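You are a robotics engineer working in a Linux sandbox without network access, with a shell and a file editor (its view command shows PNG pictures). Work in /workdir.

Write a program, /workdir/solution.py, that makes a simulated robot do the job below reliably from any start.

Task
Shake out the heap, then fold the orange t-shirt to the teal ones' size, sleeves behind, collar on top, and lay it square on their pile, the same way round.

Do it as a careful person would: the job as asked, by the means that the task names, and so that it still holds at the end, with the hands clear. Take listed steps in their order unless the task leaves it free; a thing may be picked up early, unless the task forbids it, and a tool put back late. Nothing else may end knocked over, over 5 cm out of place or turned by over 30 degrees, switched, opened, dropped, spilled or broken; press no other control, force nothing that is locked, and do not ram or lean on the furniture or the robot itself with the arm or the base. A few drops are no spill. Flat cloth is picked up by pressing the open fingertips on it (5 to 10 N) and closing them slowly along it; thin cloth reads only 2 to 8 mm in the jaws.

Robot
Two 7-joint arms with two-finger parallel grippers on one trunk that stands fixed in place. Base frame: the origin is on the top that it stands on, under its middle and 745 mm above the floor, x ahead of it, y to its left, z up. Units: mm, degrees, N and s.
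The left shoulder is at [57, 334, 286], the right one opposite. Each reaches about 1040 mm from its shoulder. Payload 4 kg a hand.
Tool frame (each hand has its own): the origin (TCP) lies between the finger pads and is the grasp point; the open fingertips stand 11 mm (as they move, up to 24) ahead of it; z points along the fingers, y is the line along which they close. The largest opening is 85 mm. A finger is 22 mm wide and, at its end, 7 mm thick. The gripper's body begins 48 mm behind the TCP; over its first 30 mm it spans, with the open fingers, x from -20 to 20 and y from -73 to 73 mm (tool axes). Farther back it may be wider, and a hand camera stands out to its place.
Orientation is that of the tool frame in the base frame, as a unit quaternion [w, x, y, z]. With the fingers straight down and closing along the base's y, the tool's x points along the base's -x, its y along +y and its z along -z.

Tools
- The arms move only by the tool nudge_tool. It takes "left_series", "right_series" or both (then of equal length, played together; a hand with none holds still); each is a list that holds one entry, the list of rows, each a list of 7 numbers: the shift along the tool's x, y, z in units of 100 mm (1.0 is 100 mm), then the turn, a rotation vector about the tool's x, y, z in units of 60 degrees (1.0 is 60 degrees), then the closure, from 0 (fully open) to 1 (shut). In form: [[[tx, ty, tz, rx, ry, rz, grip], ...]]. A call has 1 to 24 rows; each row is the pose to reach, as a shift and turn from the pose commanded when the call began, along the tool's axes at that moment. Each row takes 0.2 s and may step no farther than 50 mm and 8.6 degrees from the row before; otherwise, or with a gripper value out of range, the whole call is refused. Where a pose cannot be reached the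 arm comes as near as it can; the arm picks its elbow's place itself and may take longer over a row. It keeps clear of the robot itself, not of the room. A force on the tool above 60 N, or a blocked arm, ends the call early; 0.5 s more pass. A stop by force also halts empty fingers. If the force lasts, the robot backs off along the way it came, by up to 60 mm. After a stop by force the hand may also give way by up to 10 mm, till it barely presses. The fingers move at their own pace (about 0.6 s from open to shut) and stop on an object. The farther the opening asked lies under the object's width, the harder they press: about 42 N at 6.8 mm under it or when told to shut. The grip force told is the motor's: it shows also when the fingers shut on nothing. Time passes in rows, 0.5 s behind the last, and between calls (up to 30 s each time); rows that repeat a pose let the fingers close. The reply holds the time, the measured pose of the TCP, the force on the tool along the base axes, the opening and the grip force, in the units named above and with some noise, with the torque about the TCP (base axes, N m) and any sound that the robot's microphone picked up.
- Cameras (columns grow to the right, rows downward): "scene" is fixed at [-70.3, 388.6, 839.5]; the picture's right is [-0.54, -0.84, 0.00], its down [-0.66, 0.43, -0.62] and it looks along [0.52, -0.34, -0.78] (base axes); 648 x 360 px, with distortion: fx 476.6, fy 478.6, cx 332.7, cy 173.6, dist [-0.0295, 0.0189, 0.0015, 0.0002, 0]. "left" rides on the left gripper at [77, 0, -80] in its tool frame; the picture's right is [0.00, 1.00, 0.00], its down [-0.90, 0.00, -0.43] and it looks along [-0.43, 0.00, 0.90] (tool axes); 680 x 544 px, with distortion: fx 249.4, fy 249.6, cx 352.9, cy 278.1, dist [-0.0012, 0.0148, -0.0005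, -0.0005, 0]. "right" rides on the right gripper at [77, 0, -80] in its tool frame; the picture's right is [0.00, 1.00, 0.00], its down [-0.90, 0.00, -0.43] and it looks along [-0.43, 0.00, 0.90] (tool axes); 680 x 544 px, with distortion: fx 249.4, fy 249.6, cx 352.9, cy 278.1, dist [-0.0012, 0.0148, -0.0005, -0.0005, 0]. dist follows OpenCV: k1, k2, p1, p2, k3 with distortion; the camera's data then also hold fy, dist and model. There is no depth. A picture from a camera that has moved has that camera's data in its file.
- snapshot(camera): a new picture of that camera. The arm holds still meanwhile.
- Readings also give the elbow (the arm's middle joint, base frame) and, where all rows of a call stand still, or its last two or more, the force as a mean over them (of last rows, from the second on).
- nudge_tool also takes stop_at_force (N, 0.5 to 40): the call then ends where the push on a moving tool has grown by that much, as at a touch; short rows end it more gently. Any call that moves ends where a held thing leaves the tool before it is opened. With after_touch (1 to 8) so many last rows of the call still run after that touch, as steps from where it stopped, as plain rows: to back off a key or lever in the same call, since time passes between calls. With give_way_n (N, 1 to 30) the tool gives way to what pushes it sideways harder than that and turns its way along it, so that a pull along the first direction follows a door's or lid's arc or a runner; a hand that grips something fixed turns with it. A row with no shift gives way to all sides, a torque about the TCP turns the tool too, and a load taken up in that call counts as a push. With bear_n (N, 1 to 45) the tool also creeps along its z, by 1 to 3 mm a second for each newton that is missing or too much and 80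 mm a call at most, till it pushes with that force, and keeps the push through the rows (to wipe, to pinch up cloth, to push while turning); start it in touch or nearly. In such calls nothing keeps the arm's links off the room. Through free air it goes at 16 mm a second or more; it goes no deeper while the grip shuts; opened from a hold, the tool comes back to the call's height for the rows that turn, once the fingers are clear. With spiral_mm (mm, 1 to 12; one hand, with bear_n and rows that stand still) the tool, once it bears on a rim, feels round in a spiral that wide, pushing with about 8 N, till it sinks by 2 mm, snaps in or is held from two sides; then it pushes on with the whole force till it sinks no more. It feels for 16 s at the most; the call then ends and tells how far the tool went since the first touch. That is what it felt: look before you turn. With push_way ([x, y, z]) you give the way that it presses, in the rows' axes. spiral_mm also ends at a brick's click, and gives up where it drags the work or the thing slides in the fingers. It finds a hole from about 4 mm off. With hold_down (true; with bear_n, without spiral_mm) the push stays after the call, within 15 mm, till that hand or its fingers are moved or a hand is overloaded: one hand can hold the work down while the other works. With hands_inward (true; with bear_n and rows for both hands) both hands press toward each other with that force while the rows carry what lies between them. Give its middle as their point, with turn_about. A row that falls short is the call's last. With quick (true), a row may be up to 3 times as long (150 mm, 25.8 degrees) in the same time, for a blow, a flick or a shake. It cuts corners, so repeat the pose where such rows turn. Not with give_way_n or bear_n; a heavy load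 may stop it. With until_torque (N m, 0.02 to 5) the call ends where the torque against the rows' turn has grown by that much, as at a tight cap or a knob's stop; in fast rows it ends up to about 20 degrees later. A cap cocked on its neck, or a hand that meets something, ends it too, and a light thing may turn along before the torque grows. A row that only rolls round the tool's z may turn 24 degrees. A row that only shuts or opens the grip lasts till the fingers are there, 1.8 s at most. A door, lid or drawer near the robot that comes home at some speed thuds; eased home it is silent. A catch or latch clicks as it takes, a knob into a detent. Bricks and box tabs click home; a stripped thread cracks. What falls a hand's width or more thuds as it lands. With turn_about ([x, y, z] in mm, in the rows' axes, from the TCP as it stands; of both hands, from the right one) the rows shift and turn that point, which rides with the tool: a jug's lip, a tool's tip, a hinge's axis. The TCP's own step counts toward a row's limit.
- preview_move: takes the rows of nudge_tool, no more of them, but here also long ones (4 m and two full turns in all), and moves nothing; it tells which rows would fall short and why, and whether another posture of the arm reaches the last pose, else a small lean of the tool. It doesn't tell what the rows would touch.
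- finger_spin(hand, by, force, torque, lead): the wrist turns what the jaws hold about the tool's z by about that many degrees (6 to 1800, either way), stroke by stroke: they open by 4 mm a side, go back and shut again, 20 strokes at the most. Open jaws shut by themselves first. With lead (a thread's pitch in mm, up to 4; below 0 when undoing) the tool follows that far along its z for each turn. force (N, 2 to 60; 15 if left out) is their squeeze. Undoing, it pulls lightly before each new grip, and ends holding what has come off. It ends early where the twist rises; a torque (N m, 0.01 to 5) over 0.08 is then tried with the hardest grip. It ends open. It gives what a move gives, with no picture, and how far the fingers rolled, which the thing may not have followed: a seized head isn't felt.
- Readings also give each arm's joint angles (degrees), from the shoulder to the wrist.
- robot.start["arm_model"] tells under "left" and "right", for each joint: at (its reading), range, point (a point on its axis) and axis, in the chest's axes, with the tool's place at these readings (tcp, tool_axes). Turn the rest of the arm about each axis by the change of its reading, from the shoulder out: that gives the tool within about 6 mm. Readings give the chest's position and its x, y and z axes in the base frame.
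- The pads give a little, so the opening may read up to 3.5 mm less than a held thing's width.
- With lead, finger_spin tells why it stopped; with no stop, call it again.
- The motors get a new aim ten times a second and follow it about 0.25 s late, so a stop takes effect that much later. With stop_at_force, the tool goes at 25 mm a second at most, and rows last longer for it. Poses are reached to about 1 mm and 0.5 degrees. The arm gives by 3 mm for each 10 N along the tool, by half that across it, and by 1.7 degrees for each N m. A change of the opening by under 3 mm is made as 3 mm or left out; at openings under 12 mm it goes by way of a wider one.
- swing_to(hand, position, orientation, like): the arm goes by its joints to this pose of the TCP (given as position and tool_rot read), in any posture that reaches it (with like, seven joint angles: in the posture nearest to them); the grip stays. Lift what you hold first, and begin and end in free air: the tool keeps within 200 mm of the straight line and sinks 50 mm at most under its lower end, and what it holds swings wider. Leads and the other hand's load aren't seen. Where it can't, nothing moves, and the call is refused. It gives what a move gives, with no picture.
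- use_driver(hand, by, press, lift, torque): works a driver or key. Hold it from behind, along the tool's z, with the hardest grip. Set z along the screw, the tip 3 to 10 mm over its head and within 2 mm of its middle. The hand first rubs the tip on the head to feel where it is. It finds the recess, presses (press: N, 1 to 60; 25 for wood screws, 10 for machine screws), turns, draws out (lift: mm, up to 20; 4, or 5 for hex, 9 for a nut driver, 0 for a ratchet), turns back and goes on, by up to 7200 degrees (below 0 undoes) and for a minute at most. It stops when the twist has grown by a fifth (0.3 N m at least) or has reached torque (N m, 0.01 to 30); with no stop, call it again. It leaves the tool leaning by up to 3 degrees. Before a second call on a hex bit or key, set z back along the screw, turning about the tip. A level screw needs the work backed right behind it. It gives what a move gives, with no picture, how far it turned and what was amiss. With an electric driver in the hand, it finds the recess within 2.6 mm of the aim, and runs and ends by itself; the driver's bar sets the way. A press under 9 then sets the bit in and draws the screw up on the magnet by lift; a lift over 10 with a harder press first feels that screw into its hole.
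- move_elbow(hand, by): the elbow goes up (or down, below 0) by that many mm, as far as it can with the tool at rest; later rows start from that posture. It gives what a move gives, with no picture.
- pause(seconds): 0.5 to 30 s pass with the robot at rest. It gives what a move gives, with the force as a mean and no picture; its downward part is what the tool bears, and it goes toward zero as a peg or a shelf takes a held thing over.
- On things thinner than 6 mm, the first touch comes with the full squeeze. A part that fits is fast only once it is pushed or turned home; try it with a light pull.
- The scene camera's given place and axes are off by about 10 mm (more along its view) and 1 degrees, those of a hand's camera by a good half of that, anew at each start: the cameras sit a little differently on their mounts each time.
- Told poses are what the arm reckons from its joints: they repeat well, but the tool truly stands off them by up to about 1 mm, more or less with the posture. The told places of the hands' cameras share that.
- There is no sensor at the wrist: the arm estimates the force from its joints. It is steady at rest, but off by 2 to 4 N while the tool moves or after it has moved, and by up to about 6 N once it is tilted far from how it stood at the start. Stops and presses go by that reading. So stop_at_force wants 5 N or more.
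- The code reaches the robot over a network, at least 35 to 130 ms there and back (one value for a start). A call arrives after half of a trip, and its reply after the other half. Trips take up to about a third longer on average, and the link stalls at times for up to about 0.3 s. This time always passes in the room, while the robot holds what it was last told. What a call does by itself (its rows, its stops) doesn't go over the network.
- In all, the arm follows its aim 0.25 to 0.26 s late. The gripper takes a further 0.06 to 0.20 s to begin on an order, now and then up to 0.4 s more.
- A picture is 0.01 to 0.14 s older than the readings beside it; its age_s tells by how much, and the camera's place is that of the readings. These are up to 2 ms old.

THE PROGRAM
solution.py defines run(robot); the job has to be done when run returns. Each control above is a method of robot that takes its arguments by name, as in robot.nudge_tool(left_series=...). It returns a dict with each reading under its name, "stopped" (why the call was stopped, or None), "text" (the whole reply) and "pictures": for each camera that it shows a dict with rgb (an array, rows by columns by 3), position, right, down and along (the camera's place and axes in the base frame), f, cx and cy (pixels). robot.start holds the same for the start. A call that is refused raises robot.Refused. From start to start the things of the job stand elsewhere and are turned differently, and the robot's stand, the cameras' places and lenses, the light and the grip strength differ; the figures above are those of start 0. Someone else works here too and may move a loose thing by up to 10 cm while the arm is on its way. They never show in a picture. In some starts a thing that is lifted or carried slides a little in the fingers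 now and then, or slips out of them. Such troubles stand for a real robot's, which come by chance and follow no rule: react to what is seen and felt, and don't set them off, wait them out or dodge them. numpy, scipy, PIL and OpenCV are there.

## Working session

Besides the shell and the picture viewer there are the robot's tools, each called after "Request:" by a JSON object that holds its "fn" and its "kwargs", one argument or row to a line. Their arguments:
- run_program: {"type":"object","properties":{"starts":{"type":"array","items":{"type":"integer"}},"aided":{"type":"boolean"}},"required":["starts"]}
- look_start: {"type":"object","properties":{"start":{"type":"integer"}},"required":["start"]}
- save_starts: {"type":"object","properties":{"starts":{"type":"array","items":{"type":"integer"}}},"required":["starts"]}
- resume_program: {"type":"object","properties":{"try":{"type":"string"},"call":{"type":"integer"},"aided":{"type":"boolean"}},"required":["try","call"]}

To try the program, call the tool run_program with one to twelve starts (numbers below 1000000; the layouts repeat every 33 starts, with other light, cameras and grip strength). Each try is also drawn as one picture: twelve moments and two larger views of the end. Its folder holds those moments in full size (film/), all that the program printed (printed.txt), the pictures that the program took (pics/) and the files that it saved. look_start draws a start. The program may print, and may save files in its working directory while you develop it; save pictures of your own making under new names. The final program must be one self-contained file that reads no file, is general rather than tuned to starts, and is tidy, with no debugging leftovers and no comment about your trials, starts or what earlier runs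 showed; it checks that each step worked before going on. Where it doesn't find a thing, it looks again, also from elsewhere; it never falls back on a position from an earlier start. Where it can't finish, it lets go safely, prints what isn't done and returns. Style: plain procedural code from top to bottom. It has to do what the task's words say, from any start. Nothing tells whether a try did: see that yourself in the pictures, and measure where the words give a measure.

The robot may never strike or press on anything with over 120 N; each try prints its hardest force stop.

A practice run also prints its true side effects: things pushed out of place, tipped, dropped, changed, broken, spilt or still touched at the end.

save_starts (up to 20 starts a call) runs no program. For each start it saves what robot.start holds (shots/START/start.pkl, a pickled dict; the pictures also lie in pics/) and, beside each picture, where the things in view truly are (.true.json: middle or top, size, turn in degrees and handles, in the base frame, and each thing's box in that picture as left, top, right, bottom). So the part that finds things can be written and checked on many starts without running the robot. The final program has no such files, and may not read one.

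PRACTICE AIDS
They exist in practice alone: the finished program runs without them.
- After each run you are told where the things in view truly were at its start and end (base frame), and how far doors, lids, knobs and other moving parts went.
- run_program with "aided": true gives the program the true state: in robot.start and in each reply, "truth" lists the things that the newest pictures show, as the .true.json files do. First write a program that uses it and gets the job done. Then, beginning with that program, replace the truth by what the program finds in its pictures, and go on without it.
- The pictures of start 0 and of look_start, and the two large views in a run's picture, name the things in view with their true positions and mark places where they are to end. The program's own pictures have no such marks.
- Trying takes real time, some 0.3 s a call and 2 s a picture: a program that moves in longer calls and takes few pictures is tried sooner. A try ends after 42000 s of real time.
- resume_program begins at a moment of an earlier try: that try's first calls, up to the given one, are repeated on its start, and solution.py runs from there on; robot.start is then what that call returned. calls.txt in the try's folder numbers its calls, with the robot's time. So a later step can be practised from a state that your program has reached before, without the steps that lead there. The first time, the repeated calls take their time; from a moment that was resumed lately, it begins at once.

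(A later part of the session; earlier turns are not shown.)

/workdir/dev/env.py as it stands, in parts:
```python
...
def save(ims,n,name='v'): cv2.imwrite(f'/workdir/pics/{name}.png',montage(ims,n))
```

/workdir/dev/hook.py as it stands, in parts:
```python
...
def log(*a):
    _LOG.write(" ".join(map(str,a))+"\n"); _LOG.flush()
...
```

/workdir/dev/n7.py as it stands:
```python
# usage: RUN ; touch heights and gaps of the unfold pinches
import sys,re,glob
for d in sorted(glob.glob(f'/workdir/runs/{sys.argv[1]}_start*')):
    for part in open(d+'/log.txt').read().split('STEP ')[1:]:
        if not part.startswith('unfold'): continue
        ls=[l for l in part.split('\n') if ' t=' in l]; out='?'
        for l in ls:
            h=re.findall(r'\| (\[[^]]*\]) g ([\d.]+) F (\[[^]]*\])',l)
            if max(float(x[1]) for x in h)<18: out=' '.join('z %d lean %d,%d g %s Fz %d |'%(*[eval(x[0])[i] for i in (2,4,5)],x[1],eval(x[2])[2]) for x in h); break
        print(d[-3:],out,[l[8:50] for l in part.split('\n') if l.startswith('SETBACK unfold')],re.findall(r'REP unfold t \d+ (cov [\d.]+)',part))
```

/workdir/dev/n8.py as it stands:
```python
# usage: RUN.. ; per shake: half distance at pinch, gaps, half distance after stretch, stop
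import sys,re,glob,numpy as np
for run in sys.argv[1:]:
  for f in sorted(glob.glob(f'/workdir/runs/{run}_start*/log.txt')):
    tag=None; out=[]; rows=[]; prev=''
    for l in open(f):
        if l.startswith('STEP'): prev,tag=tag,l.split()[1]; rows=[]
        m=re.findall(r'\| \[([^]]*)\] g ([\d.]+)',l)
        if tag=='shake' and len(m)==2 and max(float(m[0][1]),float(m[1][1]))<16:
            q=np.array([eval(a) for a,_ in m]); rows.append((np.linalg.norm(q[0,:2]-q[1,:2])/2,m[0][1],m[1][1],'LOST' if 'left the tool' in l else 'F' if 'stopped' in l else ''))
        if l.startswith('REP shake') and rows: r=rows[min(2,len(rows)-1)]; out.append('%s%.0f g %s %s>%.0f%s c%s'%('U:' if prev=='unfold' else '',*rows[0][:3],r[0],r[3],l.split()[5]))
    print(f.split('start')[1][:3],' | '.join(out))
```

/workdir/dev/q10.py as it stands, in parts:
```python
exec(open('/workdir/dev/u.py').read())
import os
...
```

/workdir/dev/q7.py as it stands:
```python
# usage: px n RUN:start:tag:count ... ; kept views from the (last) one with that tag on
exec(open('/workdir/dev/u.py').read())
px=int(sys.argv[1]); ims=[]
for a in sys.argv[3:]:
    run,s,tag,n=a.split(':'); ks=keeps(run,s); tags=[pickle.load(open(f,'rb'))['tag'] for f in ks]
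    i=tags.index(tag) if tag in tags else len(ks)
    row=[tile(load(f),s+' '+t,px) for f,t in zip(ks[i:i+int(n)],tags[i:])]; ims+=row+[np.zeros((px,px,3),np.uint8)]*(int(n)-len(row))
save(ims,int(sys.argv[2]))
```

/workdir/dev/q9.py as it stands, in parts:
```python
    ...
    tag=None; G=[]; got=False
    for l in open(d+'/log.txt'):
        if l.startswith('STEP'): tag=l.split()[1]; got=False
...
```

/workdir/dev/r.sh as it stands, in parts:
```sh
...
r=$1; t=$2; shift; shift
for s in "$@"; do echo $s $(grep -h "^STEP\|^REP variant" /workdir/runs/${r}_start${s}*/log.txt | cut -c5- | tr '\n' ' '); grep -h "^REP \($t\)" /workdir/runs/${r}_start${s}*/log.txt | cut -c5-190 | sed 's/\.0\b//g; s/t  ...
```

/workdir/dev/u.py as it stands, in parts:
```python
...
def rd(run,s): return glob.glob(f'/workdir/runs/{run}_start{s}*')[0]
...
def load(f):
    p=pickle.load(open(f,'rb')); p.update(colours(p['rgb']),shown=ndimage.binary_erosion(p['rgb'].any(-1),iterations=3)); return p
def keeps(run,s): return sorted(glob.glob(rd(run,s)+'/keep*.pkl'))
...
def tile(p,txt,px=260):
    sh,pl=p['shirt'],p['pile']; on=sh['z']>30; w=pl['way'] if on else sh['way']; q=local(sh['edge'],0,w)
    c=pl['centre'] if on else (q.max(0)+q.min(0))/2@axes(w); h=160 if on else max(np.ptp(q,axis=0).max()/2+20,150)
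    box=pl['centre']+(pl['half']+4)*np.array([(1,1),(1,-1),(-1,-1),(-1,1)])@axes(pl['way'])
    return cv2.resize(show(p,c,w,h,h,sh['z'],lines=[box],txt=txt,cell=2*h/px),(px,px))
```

Request:
{"fn": "run_program", "kwargs": {
  "starts": [991,996,999,1002,1004,1006,1009,1011,1014,1016,1018,1019],
  "aided": true
}}

```text
start 991: the program ran to its end; ended at 533 s after 323 calls; force stops 0; side effects: none; picture: runs/035_start991/film.png
truly, at the start (base frame, mm): orange t-shirt middle [367.0, -41.0, 31.0], its own corners (two of the hem, then the upper outer ends) [[400.0, -36.0, 8.0], [376.0, -25.0, 1.0], [326.0, 54.0, 1.0], [374.0, -144.0, 2.0]], the middle of its top edge [320.0, -50.0, 2.0], 21% lying open; folded teal t-shirt middle [352.0, 251.0, 36.0], turned 97.0 degrees; folded teal t-shirt middle [350.0, 256.0, 15.0], turned 94.0 degrees; linen tray middle [353.0, 257.0, 6.0], turned 95.0 degrees; balcony door left sash middle [262.0, -591.0, 362.0], slid to 0.0 (shut 0.0, open 600.0)
truly, at the end (base frame, mm): orange t-shirt middle [364.0, 252.0, 62.0], its own corners (two of the hem, then the upper outer ends) [[279.0, 187.0, 49.0], [252.0, 294.0, 58.0], [334.0, 187.0, 73.0], [324.0, 281.0, 71.0]], the middle of its top edge [257.0, 243.0, 48.0], 25% lying open; folded teal t-shirt middle [352.0, 252.0, 36.0], turned 96.0 degrees; folded teal t-shirt middle [350.0, 256.0, 15.0], turned 94.0 degrees; linen tray middle [353.0, 257.0, 6.0], turned 95.0 degrees
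truly, parts that move: balcony door left sash slides from 0 (shut) to 600 (open) mm: 0 at the start, 0 to 0 on the way, 0 at the end
Beginning anew, as forced.

start 996: the program ran to its end; ended at 793 s after 488 calls; force stops 0; side effects: none; picture: runs/035_start996/film.png
truly, at the start (base frame, mm): orange t-shirt middle [373.0, -40.0, 31.0], its own corners (two of the hem, then the upper outer ends) [[406.0, -32.0, 8.0], [381.0, -23.0, 1.0], [323.0, 51.0, 1.0], [391.0, -142.0, 2.0]], the middle of its top edge [328.0, -53.0, 2.0], 21% lying open; folded teal t-shirt middle [368.0, 299.0, 36.0], turned 68.0 degrees; folded teal t-shirt middle [374.0, 302.0, 15.0], turned 65.0 degrees; linen tray middle [371.0, 303.0, 6.0], turned 67.0 degrees
truly, at the end (base frame, mm): orange t-shirt middle [371.0, 319.0, 60.0], its own corners (two of the hem, then the upper outer ends) [[261.0, 471.0, 20.0], [329.0, 398.0, 77.0], [320.0, 265.0, 65.0], [229.0, 289.0, 7.0]], the middle of its top edge [382.0, 206.0, 58.0], 32% lying open; folded teal t-shirt middle [374.0, 287.0, 36.0], turned 74.0 degrees; folded teal t-shirt middle [378.0, 295.0, 15.0], turned 71.0 degrees; linen tray middle [371.0, 303.0, 6.0], turned 67.0 degrees
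truly, parts that move: balcony door left sash slides from 0 (shut) to 600 (open) mm: 0 at the start, 0 to 0 on the way, 0 at the end
Beginning anew, as forced.
Beginning anew, as the shirt is not spread flat.

start 999: the program ran to its end; ended at 728 s after 372 calls; force stops 0; side effects: none; picture: runs/035_start999/film.png
truly, at the start (base frame, mm): orange t-shirt middle [252.0, 31.0, 31.0], its own corners (two of the hem, then the upper outer ends) [[285.0, 37.0, 8.0], [261.0, 48.0, 1.0], [207.0, 124.0, 1.0], [265.0, -72.0, 2.0]], the middle of its top edge [207.0, 20.0, 2.0], 21% lying open; folded teal t-shirt middle [316.0, 309.0, 36.0], turned 98.0 degrees; folded teal t-shirt middle [314.0, 313.0, 15.0], turned 95.0 degrees; linen tray middle [316.0, 314.0, 6.0], turned 96.0 degrees
truly, at the end (base frame, mm): orange t-shirt middle [295.0, -39.0, 8.0], its own corners (two of the hem, then the upper outer ends) [[167.0, -13.0, 11.0], [193.0, 94.0, 35.0], [426.0, 101.0, 21.0], [365.0, -201.0, 1.0]], the middle of its top edge [480.0, -55.0, 6.0], 69% lying open
truly, parts that move: balcony door left sash slides from 0 (shut) to 600 (open) mm: 0 at the start, 0 to 0 on the way, 0 at the end
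Beginning anew, as the shirt is not spread flat.
Beginning anew, as the shirt is not spread flat.
Beginning anew, as the shirt is not spread flat.
Beginning anew, as the shirt is not spread flat.
Beginning anew, as the shirt is not spread flat.
Not done: the shirt is not spread flat.

start 1002: the program ran to its end; ended at 767 s after 456 calls; force stops 0; side effects: linen tray was pushed out of place; picture: runs/035_start1002/film.png
truly, at the start (base frame, mm): orange t-shirt middle [245.0, -120.0, 31.0], its own corners (two of the hem, then the upper outer ends) [[279.0, -123.0, 8.0], [258.0, -106.0, 1.0], [226.0, -18.0, 1.0], [230.0, -223.0, 2.0]], the middle of its top edge [198.0, -118.0, 2.0], 21% lying open; balcony door left sash middle [212.0, -741.0, 362.0], slid to 0.0 (shut 0.0, open 600.0); folded teal t-shirt middle [307.0, 165.0, 36.0], turned 105.0 degrees; folded teal t-shirt middle [304.0, 167.0, 15.0], turned 102.0 degrees
truly, at the end (base frame, mm): orange t-shirt middle [363.0, -60.0, 4.0], its own corners (two of the hem, then the upper outer ends) [[396.0, -283.0, 2.0], [157.0, -215.0, 4.0], [182.0, 127.0, 5.0], [614.0, -59.0, -22.0]], the middle of its top edge [435.0, 124.0, 2.0], 97% lying open
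truly, parts that move: balcony door left sash slides from 0 (shut) to 600 (open) mm: 0 at the start, 0 to 0 on the way, 0 at the end
Beginning anew, as forced.
unfold: a hand holds nothing.
unfold: a hand holds nothing.
unfold: a hand holds nothing.
shake_out: a hand holds nothing.
shake_out: a hand holds nothing.
Beginning anew, as the shirt is not spread flat.
Not done: the shirt is not spread flat.
Not done: the tray is not back in its place.

start 1004: the program ran to its end; ended at 843 s after 517 calls; force stops 0; side effects: none; picture: runs/035_start1004/film.png
truly, at the start (base frame, mm): orange t-shirt middle [360.0, -17.0, 31.0], its own corners (two of the hem, then the upper outer ends) [[390.0, -2.0, 8.0], [363.0, 1.0, 1.0], [290.0, 59.0, 1.0], [402.0, -112.0, 2.0]], the middle of its top edge [319.0, -41.0, 2.0], 21% lying open; folded teal t-shirt middle [436.0, 309.0, 36.0], turned 96.0 degrees; folded teal t-shirt middle [434.0, 314.0, 15.0], turned 94.0 degrees; linen tray middle [437.0, 314.0, 6.0], turned 95.0 degrees
truly, at the end (base frame, mm): orange t-shirt middle [345.0, -36.0, 6.0], its own corners (two of the hem, then the upper outer ends) [[482.0, -277.0, 2.0], [558.0, -4.0, 2.0], [382.0, 180.0, 9.0], [183.0, -205.0, 26.0]], the middle of its top edge [222.0, 56.0, 22.0], 81% lying open; folded teal t-shirt middle [437.0, 310.0, 36.0], turned 96.0 degrees; folded teal t-shirt middle [435.0, 314.0, 15.0], turned 94.0 degrees; linen tray middle [438.0, 315.0, 6.0], turned 95.0 degrees
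truly, parts that move: balcony door left sash slides from 0 (shut) to 600 (open) mm: 0 at the start, 0 to 0 on the way, 0 at the end
Beginning anew, as forced.
shake_out: a hand holds nothing.
shake_out: a hand holds nothing.
shake_out: a hand holds nothing.
Beginning anew, as the shirt is not spread flat.
Beginning anew, as the shirt is not spread flat.
Beginning anew, as the shirt is not spread flat.
Not done: the shirt is not spread flat.

start 1006: the program ran to its end; ended at 714 s after 369 calls; force stops 0; side effects: none; picture: runs/035_start1006/film.png
truly, at the start (base frame, mm): orange t-shirt middle [283.0, -30.0, 31.0], its own corners (two of the hem, then the upper outer ends) [[313.0, -14.0, 8.0], [286.0, -11.0, 1.0], [213.0, 48.0, 1.0], [324.0, -125.0, 2.0]], the middle of its top edge [242.0, -53.0, 2.0], 21% lying open; folded teal t-shirt middle [317.0, 281.0, 36.0], turned 90.0 degrees; folded teal t-shirt middle [318.0, 290.0, 15.0], turned 87.0 degrees; linen tray middle [318.0, 286.0, 6.0], turned 89.0 degrees
truly, at the end (base frame, mm): orange t-shirt middle [338.0, -82.0, 6.0], its own corners (two of the hem, then the upper outer ends) [[193.0, -193.0, 10.0], [235.0, 85.0, 13.0], [495.0, 92.0, 17.0], [407.0, -244.0, 1.0]], the middle of its top edge [527.0, -114.0, 7.0], 78% lying open
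truly, parts that move: balcony door left sash slides from 0 (shut) to 600 (open) mm: 0 at the start, 0 to 0 on the way, 0 at the end
Beginning anew, as the shirt is not spread flat.
Beginning anew, as the shirt is not spread flat.
Beginning anew, as the shirt is not spread flat.
Beginning anew, as the shirt is not spread flat.
Beginning anew, as the shirt is not spread flat.
Not done: the shirt is not spread flat.

start 1009: the program ran to its end; ended at 555 s after 349 calls; force stops 0; side effects: none; picture: runs/035_start1009/film.png
truly, at the start (base frame, mm): orange t-shirt middle [358.0, -44.0, 31.0], its own corners (two of the hem, then the upper outer ends) [[391.0, -41.0, 8.0], [368.0, -28.0, 1.0], [322.0, 54.0, 1.0], [359.0, -148.0, 2.0]], the middle of its top edge [311.0, -50.0, 2.0], 21% lying open; folded teal t-shirt middle [369.0, 293.0, 36.0], turned 113.0 degrees; folded teal t-shirt middle [367.0, 301.0, 15.0], turned 110.0 degrees; linen tray middle [368.0, 298.0, 6.0], turned 111.0 degrees
truly, at the end (base frame, mm): orange t-shirt middle [380.0, 295.0, 60.0], its own corners (two of the hem, then the upper outer ends) [[308.0, 199.0, 52.0], [260.0, 314.0, 52.0], [348.0, 236.0, 68.0], [341.0, 301.0, 54.0]], the middle of its top edge [280.0, 255.0, 48.0], 28% lying open; folded teal t-shirt middle [367.0, 297.0, 36.0], turned 112.0 degrees; folded teal t-shirt middle [366.0, 303.0, 15.0], turned 109.0 degrees; linen tray middle [368.0, 298.0, 6.0], turned 111.0 degrees
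truly, parts that move: balcony door left sash slides from 0 (shut) to 600 (open) mm: 0 at the start, 0 to 0 on the way, 0 at the end
Beginning anew, as forced.

start 1011: the program ran to its end; ended at 739 s after 491 calls; force stops 0; side effects: linen tray was pushed out of place; picture: runs/035_start1011/film.png
truly, at the start (base frame, mm): orange t-shirt middle [456.0, -146.0, 31.0], its own corners (two of the hem, then the upper outer ends) [[490.0, -139.0, 8.0], [465.0, -129.0, 1.0], [410.0, -53.0, 1.0], [470.0, -249.0, 2.0]], the middle of its top edge [411.0, -157.0, 2.0], 21% lying open; folded teal t-shirt middle [546.0, 201.0, 36.0], turned 105.0 degrees; folded teal t-shirt middle [544.0, 203.0, 15.0], turned 103.0 degrees; linen tray middle [546.0, 206.0, 6.0], turned 104.0 degrees; balcony door left sash middle [362.0, -691.0, 362.0], slid to 0.0 (shut 0.0, open 600.0)
truly, at the end (base frame, mm): orange t-shirt middle [489.0, -146.0, 7.0], its own corners (two of the hem, then the upper outer ends) [[568.0, 88.0, 48.0], [304.0, 25.0, 8.0], [308.0, -325.0, 4.0], [749.0, -169.0, 4.0]], the middle of its top edge [546.0, -334.0, 2.0], 94% lying open; folded teal t-shirt middle [597.0, 134.0, 36.0], turned 115.0 degrees; folded teal t-shirt middle [598.0, 141.0, 15.0], turned 115.0 degrees; linen tray middle [599.0, 146.0, 6.0], turned 117.0 degrees
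truly, parts that move: balcony door left sash slides from 0 (shut) to 600 (open) mm: 0 at the start, 0 to 0 on the way, 0 at the end
smooth_sleeves: a hand holds nothing.
Beginning anew, as forced.
unfold: a hand holds nothing.
unfold: stopped in row 3 (left hand): the held thing left the tool; the commanded pose is now the measured one.
unfold: a hand holds nothing.
shake_out: the orange cloth seems to have moved.
Beginning anew, as the shirt is not spread flat.
Not done: the shirt is not spread flat.

start 1014: the program ran to its end; ended at 703 s after 363 calls; force stops 0; side effects: none; picture: runs/035_start1014/film.png
truly, at the start (base frame, mm): orange t-shirt middle [422.0, -30.0, 31.0], its own corners (two of the hem, then the upper outer ends) [[453.0, -16.0, 8.0], [426.0, -12.0, 1.0], [355.0, 49.0, 1.0], [459.0, -127.0, 2.0]], the middle of its top edge [380.0, -52.0, 2.0], 21% lying open; folded teal t-shirt middle [384.0, 276.0, 36.0], turned 103.0 degrees; folded teal t-shirt middle [382.0, 278.0, 15.0], turned 101.0 degrees; linen tray middle [384.0, 281.0, 6.0], turned 102.0 degrees
truly, at the end (base frame, mm): orange t-shirt middle [395.0, -100.0, 6.0], its own corners (two of the hem, then the upper outer ends) [[270.0, -243.0, 21.0], [270.0, 46.0, 7.0], [536.0, 49.0, 17.0], [484.0, -250.0, 1.0]], the middle of its top edge [571.0, -102.0, 4.0], 77% lying open; folded teal t-shirt middle [384.0, 276.0, 36.0], turned 103.0 degrees; folded teal t-shirt middle [382.0, 278.0, 15.0], turned 101.0 degrees; linen tray middle [384.0, 281.0, 6.0], turned 102.0 degrees
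truly, parts that move: balcony door left sash slides from 0 (shut) to 600 (open) mm: 0 at the start, 0 to 0 on the way, 0 at the end
Beginning anew, as the shirt is not spread flat.
Beginning anew, as the shirt is not spread flat.
Beginning anew, as the shirt is not spread flat.
Beginning anew, as the shirt is not spread flat.
Beginning anew, as the shirt is not spread flat.
Not done: the shirt is not spread flat.

start 1016: the program ran to its end; ended at 478 s after 284 calls; force stops 0; side effects: none; picture: runs/035_start1016/film.png
truly, at the start (base frame, mm): orange t-shirt middle [334.0, -104.0, 31.0], its own corners (two of the hem, then the upper outer ends) [[364.0, -88.0, 8.0], [338.0, -85.0, 1.0], [265.0, -26.0, 1.0], [374.0, -199.0, 2.0]], the middle of its top edge [293.0, -126.0, 2.0], 22% lying open; folded teal t-shirt middle [318.0, 275.0, 36.0], turned 119.0 degrees; folded teal t-shirt middle [316.0, 287.0, 15.0], turned 116.0 degrees; linen tray middle [317.0, 280.0, 6.0], turned 117.0 degrees; balcony door left sash middle [211.0, -641.0, 362.0], slid to 0.0 (shut 0.0, open 600.0)
truly, at the end (base frame, mm): orange t-shirt middle [330.0, 276.0, 62.0], its own corners (two of the hem, then the upper outer ends) [[295.0, 132.0, 38.0], [271.0, 331.0, 48.0], [297.0, 229.0, 61.0], [283.0, 247.0, 48.0]], the middle of its top edge [212.0, 279.0, 48.0], 30% lying open; folded teal t-shirt middle [320.0, 273.0, 36.0], turned 120.0 degrees; folded teal t-shirt middle [317.0, 285.0, 15.0], turned 117.0 degrees; linen tray middle [317.0, 280.0, 6.0], turned 117.0 degrees
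truly, parts that move: balcony door left sash slides from 0 (shut) to 600 (open) mm: 0 at the start, 0 to 0 on the way, 0 at the end
Beginning anew, as the shirt is not folded to size.
unfold: a hand holds nothing.
unfold: a hand holds nothing.
unfold: a hand holds nothing.
Not done: the shirt is not folded to size.

start 1018: the program ran to its end; ended at 766 s after 502 calls; force stops 0; side effects: none; picture: runs/035_start1018/film.png
truly, at the start (base frame, mm): orange t-shirt middle [393.0, -122.0, 31.0], its own corners (two of the hem, then the upper outer ends) [[426.0, -116.0, 8.0], [402.0, -105.0, 1.0], [350.0, -27.0, 1.0], [402.0, -225.0, 2.0]], the middle of its top edge [346.0, -131.0, 2.0], 21% lying open; folded teal t-shirt middle [377.0, 199.0, 36.0], turned 109.0 degrees; folded teal t-shirt middle [375.0, 204.0, 15.0], turned 106.0 degrees; linen tray middle [377.0, 204.0, 6.0], turned 107.0 degrees; balcony door left sash middle [262.0, -691.0, 362.0], slid to 0.0 (shut 0.0, open 600.0)
truly, at the end (base frame, mm): orange t-shirt middle [371.0, -167.0, 3.0], its own corners (two of the hem, then the upper outer ends) [[186.0, 15.0, 2.0], [468.0, 89.0, 5.0], [630.0, -210.0, 4.0], [185.0, -329.0, 22.0]], the middle of its top edge [418.0, -362.0, 2.0], 96% lying open; folded teal t-shirt middle [381.0, 198.0, 36.0], turned 107.0 degrees; folded teal t-shirt middle [379.0, 201.0, 15.0], turned 104.0 degrees; linen tray middle [379.0, 202.0, 6.0], turned 107.0 degrees
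truly, parts that move: balcony door left sash slides from 0 (shut) to 600 (open) mm: 0 at the start, 0 to 0 on the way, 0 at the end
Beginning anew, as forced.
unfold: stopped in row 3 (left hand): the held thing left the tool; the commanded pose is now the measured one.
unfold: the orange cloth seems to have moved.
unfold: a hand holds nothing.
shake_out: the orange cloth seems to have moved.
shake_out: the orange cloth seems to have moved.
Beginning anew, as the shirt is not spread flat.
Beginning anew, as the shirt is not spread flat.
Beginning anew, as the shirt is not spread flat.
Not done: the shirt is not spread flat.

start 1019: the program ran to its end; ended at 781 s after 412 calls; force stops 0; side effects: none; picture: runs/035_start1019/film.png
truly, at the start (base frame, mm): orange t-shirt middle [397.0, -99.0, 31.0], its own corners (two of the hem, then the upper outer ends) [[430.0, -89.0, 8.0], [404.0, -81.0, 1.0], [343.0, -11.0, 1.0], [420.0, -200.0, 2.0]], the middle of its top edge [353.0, -115.0, 2.0], 22% lying open; folded teal t-shirt middle [406.0, 273.0, 36.0], turned 101.0 degrees; folded teal t-shirt middle [404.0, 275.0, 15.0], turned 99.0 degrees; balcony door left sash middle [262.0, -641.0, 362.0], slid to 0.0 (shut 0.0, open 600.0); linen tray middle [406.0, 278.0, 6.0], turned 100.0 degrees
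truly, at the end (base frame, mm): orange t-shirt middle [412.0, -92.0, 6.0], its own corners (two of the hem, then the upper outer ends) [[276.0, -231.0, 19.0], [280.0, 71.0, 27.0], [516.0, 53.0, 8.0], [513.0, -262.0, 1.0]], the middle of its top edge [600.0, -92.0, 2.0], 79% lying open; folded teal t-shirt middle [406.0, 273.0, 36.0], turned 101.0 degrees; folded teal t-shirt middle [404.0, 275.0, 15.0], turned 99.0 degrees; linen tray middle [406.0, 278.0, 6.0], turned 100.0 degrees
truly, parts that move: balcony door left sash slides from 0 (shut) to 600 (open) mm: 0 at the start, 0 to 0 on the way, 0 at the end
Beginning anew, as the shirt is not spread flat.
Beginning anew, as the shirt is not spread flat.
Beginning anew, as the shirt is not spread flat.
Beginning anew, as the shirt is not spread flat.
Beginning anew, as the shirt is not spread flat.
Beginning anew, as the shirt is not spread flat.
Not done: the shirt is not spread flat.
```

```bash
cd /workdir; cat > dev/q8.py <<'E'
# usage: RUN px tags starts ; first view of each tag
exec(open('/workdir/dev/u.py').read())
px=int(sys.argv[2]); ims={t:[] for t in sys.argv[3].split(',')}
for s in sys.argv[4:]:
    ks=keeps(sys.argv[1],s); tags=[pickle.load(open(f,'rb'))['tag'] for f in ks]
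    V=re.findall(r'variant \d+ (.*)',open(rd(sys.argv[1],s)+'/log.txt').read()); V=re.sub('[(), ]','',V[0]) if V else ''
    for t in ims: ims[t].append(tile(load(ks[tags.index(t)]),s+' '+V+' '+t,px) if t in tags else np.zeros((px,px,3),np.uint8))
save(sum(ims.values(),[]),len(sys.argv)-4)
E
python3 dev/q8.py 035 225 flat,slv,left,right,half,pile 991 1002 1016 1009 996 1011 1004 1018; for s in 991 1002 1016 1009 996 1011 1004 1018; do grep -E "REP (result|stretch)" runs/035_start$s/log.txt | head -2 | sed "s/^REP/$s/" | cut -c1-80 | tr '\n' ' '; grep -E "REP (pile|pat)" runs/035_start$s/log.txt | head -1| sed "s/^REP//; s/\.0\b//g; s/, /,/g; s/cov [0-9.]* //" | cut -c1-140; done
```

```text
991 result 1 None 991 result 2 None  pile t 262 tall 226 [173,176,179,174,167] beyond [[-5,1],[-7,1]] 0.8 True True collar [111,-8] 
1002 result 1 None  pile t 268 tall 236 [161,180,179,174,159] beyond [[-7,14],[-8,7]] 0.3 True True collar [115,-14] 
1016 result 1 the shirt is not folded to size  pile t 270 tall 246 [156,206,191,4,166] beyond [[-2,10],[1,18]] 26.4 False True collar [104,-42] the shirt lies a little askew on t
1009 result 1 None 1009 result 2 None  pile t 229 tall 247 [180,202,211,197,178] beyond [[-1,13],[6,32]] -3.1 True True collar [119,-2] the shirt does not quite match the
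996 result 1 None 996 result 2 the shirt is not folded to size  pile t 291 tall 248 [151,181,192,189,176] beyond [[3,2],[-2,11]] -6.2 True True collar [115,-2] 
1011 result 1 None  pile t 253 tall 241 [188,195,196,181,183] beyond [[-3,10],[4,20]] 2.9 True True collar [114,-6] the shirt does not quite match the
1004 result 1 None  pile t 225 tall 225 [171,180,170,165,165] beyond [[-3,-0],[-7,1]] 1.3 True True collar [111,-2] 
1018 result 1 None  pile t 238 tall 237 [173,202,194,179,160] beyond [[1,6],[16,1]] -0.1 True True collar [117,14] some cloth sticks out at a side
```

View /workdir/pics/v.png

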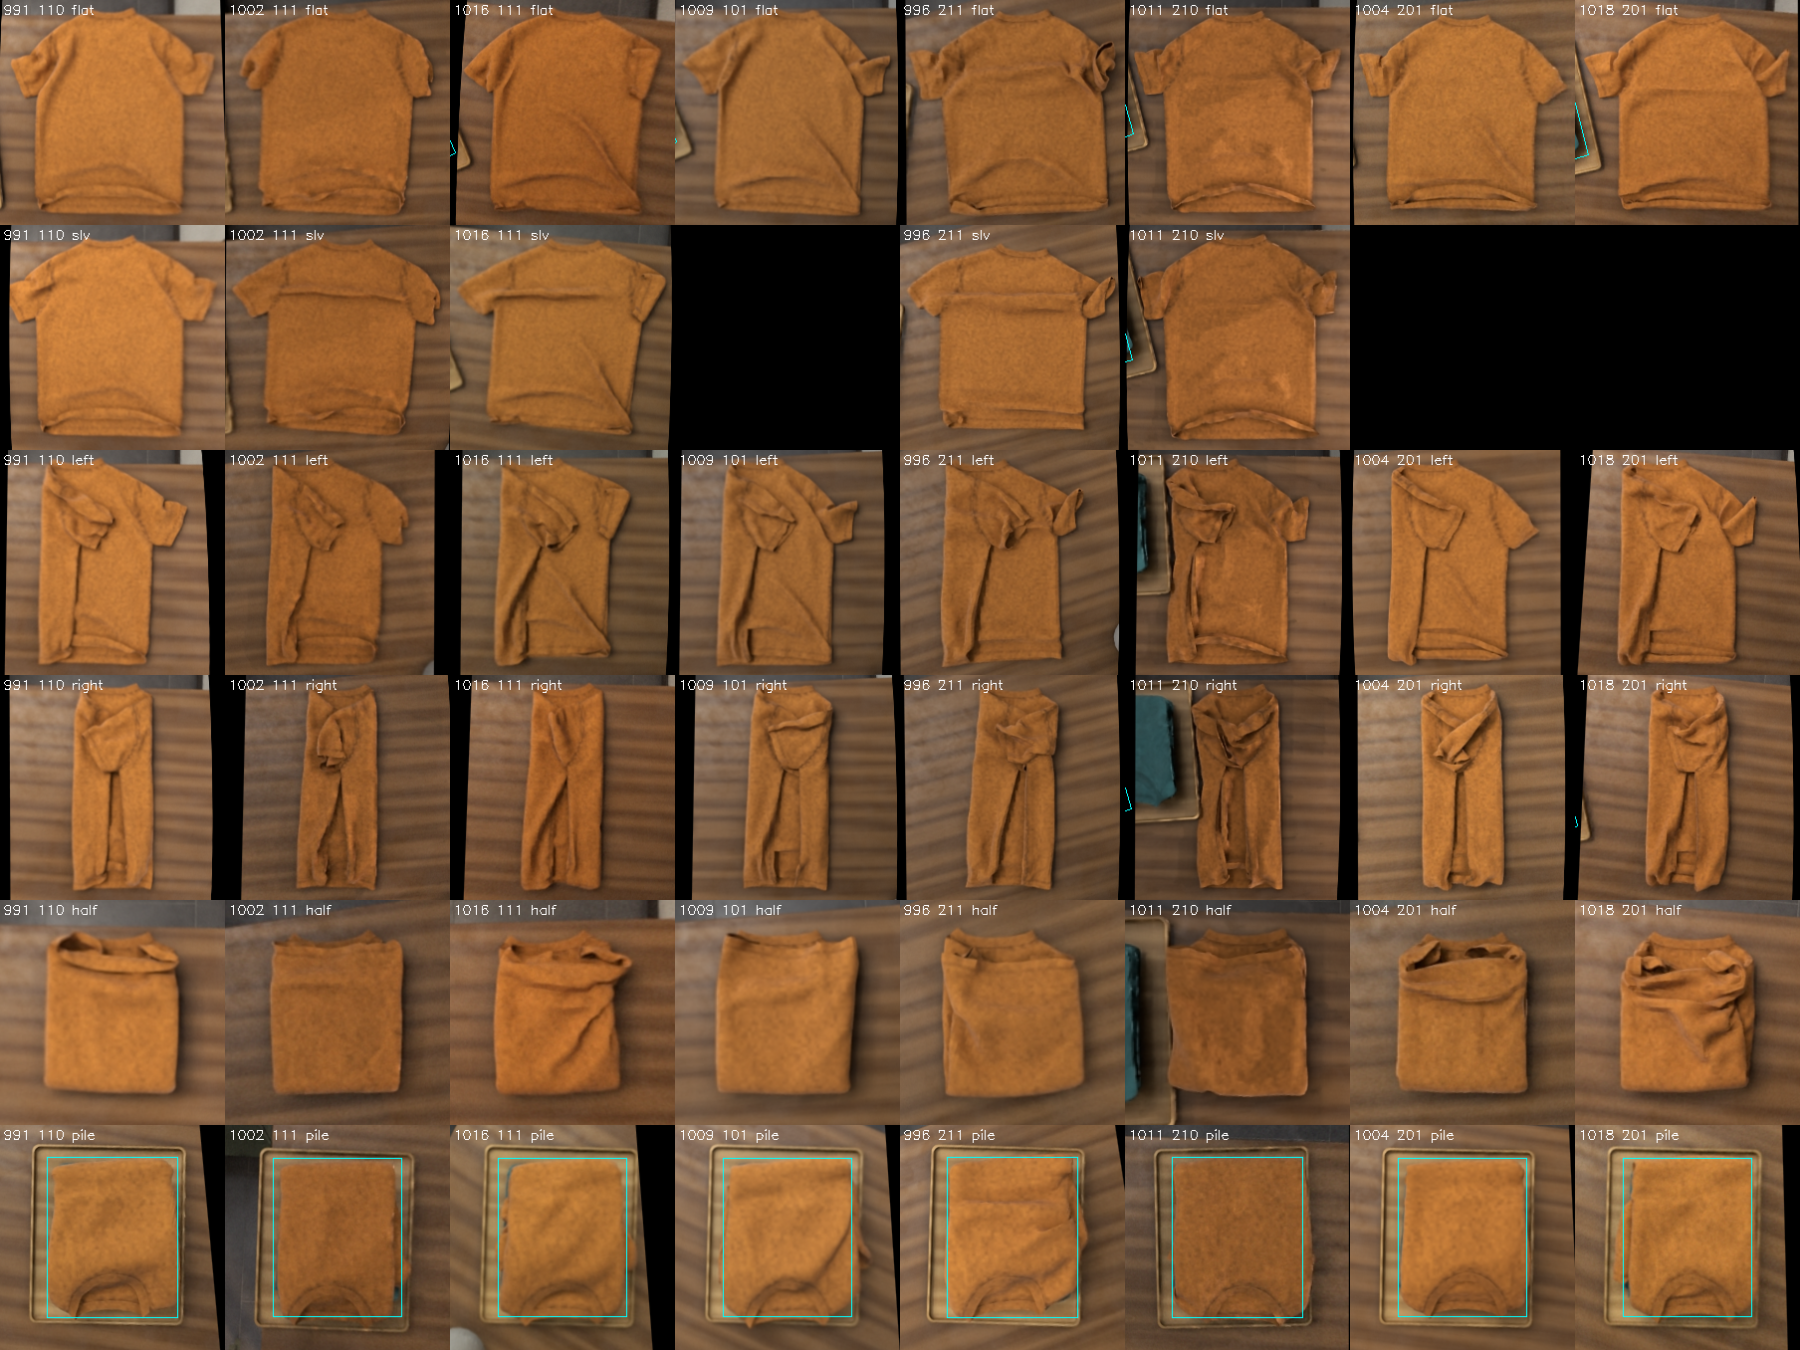

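```bash
cd /workdir; python3 dev/n7.py 035 | cut -c1-130; python3 dev/n8.py 035 | grep U: | cut -c1-260; python3 dev/q7.py 190 10 035:991:unfold:5 035:1009:unfold:5 035:996:unfold:5 035:1004:unfold:5 035:1002:unfold:5 035:1011:unfold:5 035:1018:unfold:5
```

```text
002 z 51 lean 6,31 g 0.0 Fz 1 | z 52 lean 1,-17 g 2.4 Fz 4 | ['unfold: a hand holds nothing.'] ['cov 0.99']
002 z 50 lean 6,28 g 0.0 Fz 0 | z 51 lean 1,-14 g 3.1 Fz 5 | ['unfold: a hand holds nothing.'] ['cov 0.95']
002 z 51 lean 8,29 g 0.0 Fz 2 | z 51 lean 1,-8 g 1.9 Fz 3 | ['unfold: a hand holds nothing.'] ['cov 0.93']
004 z 49 lean -1,2 g 2.5 Fz 5 | z 50 lean 1,-12 g 7.5 Fz 5 | [] ['cov 2.03']
004 z 2 lean 0,1 g 3.2 Fz 6 | z 4 lean -2,-12 g 4.0 Fz 5 | [] ['cov 1.96']
004 z 3 lean 1,5 g 3.2 Fz 8 | z 3 lean -2,-8 g 2.5 Fz 4 | [] ['cov 2.02']
009 z 51 lean 10,-10 g 7.7 Fz 7 | z 51 lean 6,-21 g 2.0 Fz 6 | [] ['cov 2.20']
011 z 48 lean -1,1 g 8.7 Fz 7 | z 48 lean -1,-12 g 0.0 Fz 4 | ['unfold: a hand holds nothing.'] ['cov 1.08']
011 z 6 lean -5,6 g 17.7 Fz 16 | z 49 lean 2,-5 g 2.3 Fz 3 | ['unfold: stopped in row 3 (left hand): the '] ['cov 1.05']
011 z 45 lean -3,5 g 1.6 Fz 1 | z 46 lean 3,-7 g 0.0 Fz 2 | ['unfold: a hand holds nothing.'] ['cov 1.07']
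016 z 42 lean 5,30 g 0.0 Fz -1 | z 49 lean -1,1 g 2.1 Fz 7 | ['unfold: a hand holds nothing.'] ['cov 1.11']
016 z 43 lean 7,31 g 0.0 Fz 0 | z 49 lean -1,1 g 6.9 Fz 8 | ['unfold: a hand holds nothing.'] ['cov 1.11']
016 z 45 lean 7,31 g 0.0 Fz -1 | z 49 lean -1,1 g 3.2 Fz 7 | ['unfold: a hand holds nothing.'] ['cov 1.12']
018 z 49 lean 1,-3 g 8.6 Fz 7 | z 50 lean 4,-16 g 2.0 Fz 7 | ['unfold: stopped in row 3 (left hand): the '] ['cov 1.63']
018 ? ['unfold: the orange cloth seems to have mov'] ['cov 1.63']
018 z 40 lean -3,-1 g 0.0 Fz 10 | z 51 lean -6,-22 g 5.1 Fz 4 | ['unfold: a hand holds nothing.'] ['cov 1.64']
991 z 59 lean 8,-13 g 1.7 Fz 0 | z 52 lean 1,-21 g 2.0 Fz 6 | [] ['cov 2.43']
996 z 50 lean -1,0 g 1.9 Fz 10 | z 51 lean -3,-26 g 1.6 Fz 4 | [] ['cov 2.48']
100 106 g 5.5 4.3>216 c2.66 | U:116 g 7.2 7.7>159LOST c0.96 | 132 g 2.9 8.4>176F c0.68 | 107 g 6.0 3.6>215 c2.49 | 204 g 2.9 2.9>216 c2.25
100 109 g 6.8 5.2>216 c2.69 | U:111 g 6.0 6.8>176 c1.01 | 126 g 4.5 6.5>185LOST c1.15 | 113 g 7.2 6.8>144F c0.66 | 87 g 7.2 5.2>217 c1.62 | 206 g 1.5 6.5>217 c1.82 | 187 g 2.5 3.2>215 c2.11 | 199 g 2.8 3.2>216 c2.64 | 204 g 6.8 5.5>216 c2.40
100 108 g 5.3 4.0>216 c2.58 | U:114 g 4.8 5.5>181 c3.45
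991 109 g 4.9 4.3>218 c2.56 | U:127 g 6.7 5.2>178F c3.29
996 108 g 4.8 4.5>218 c2.60 | U:148 g 4.8 3.5>211 c3.33 | 185 g 4.5 3.5>214F c3.11
```

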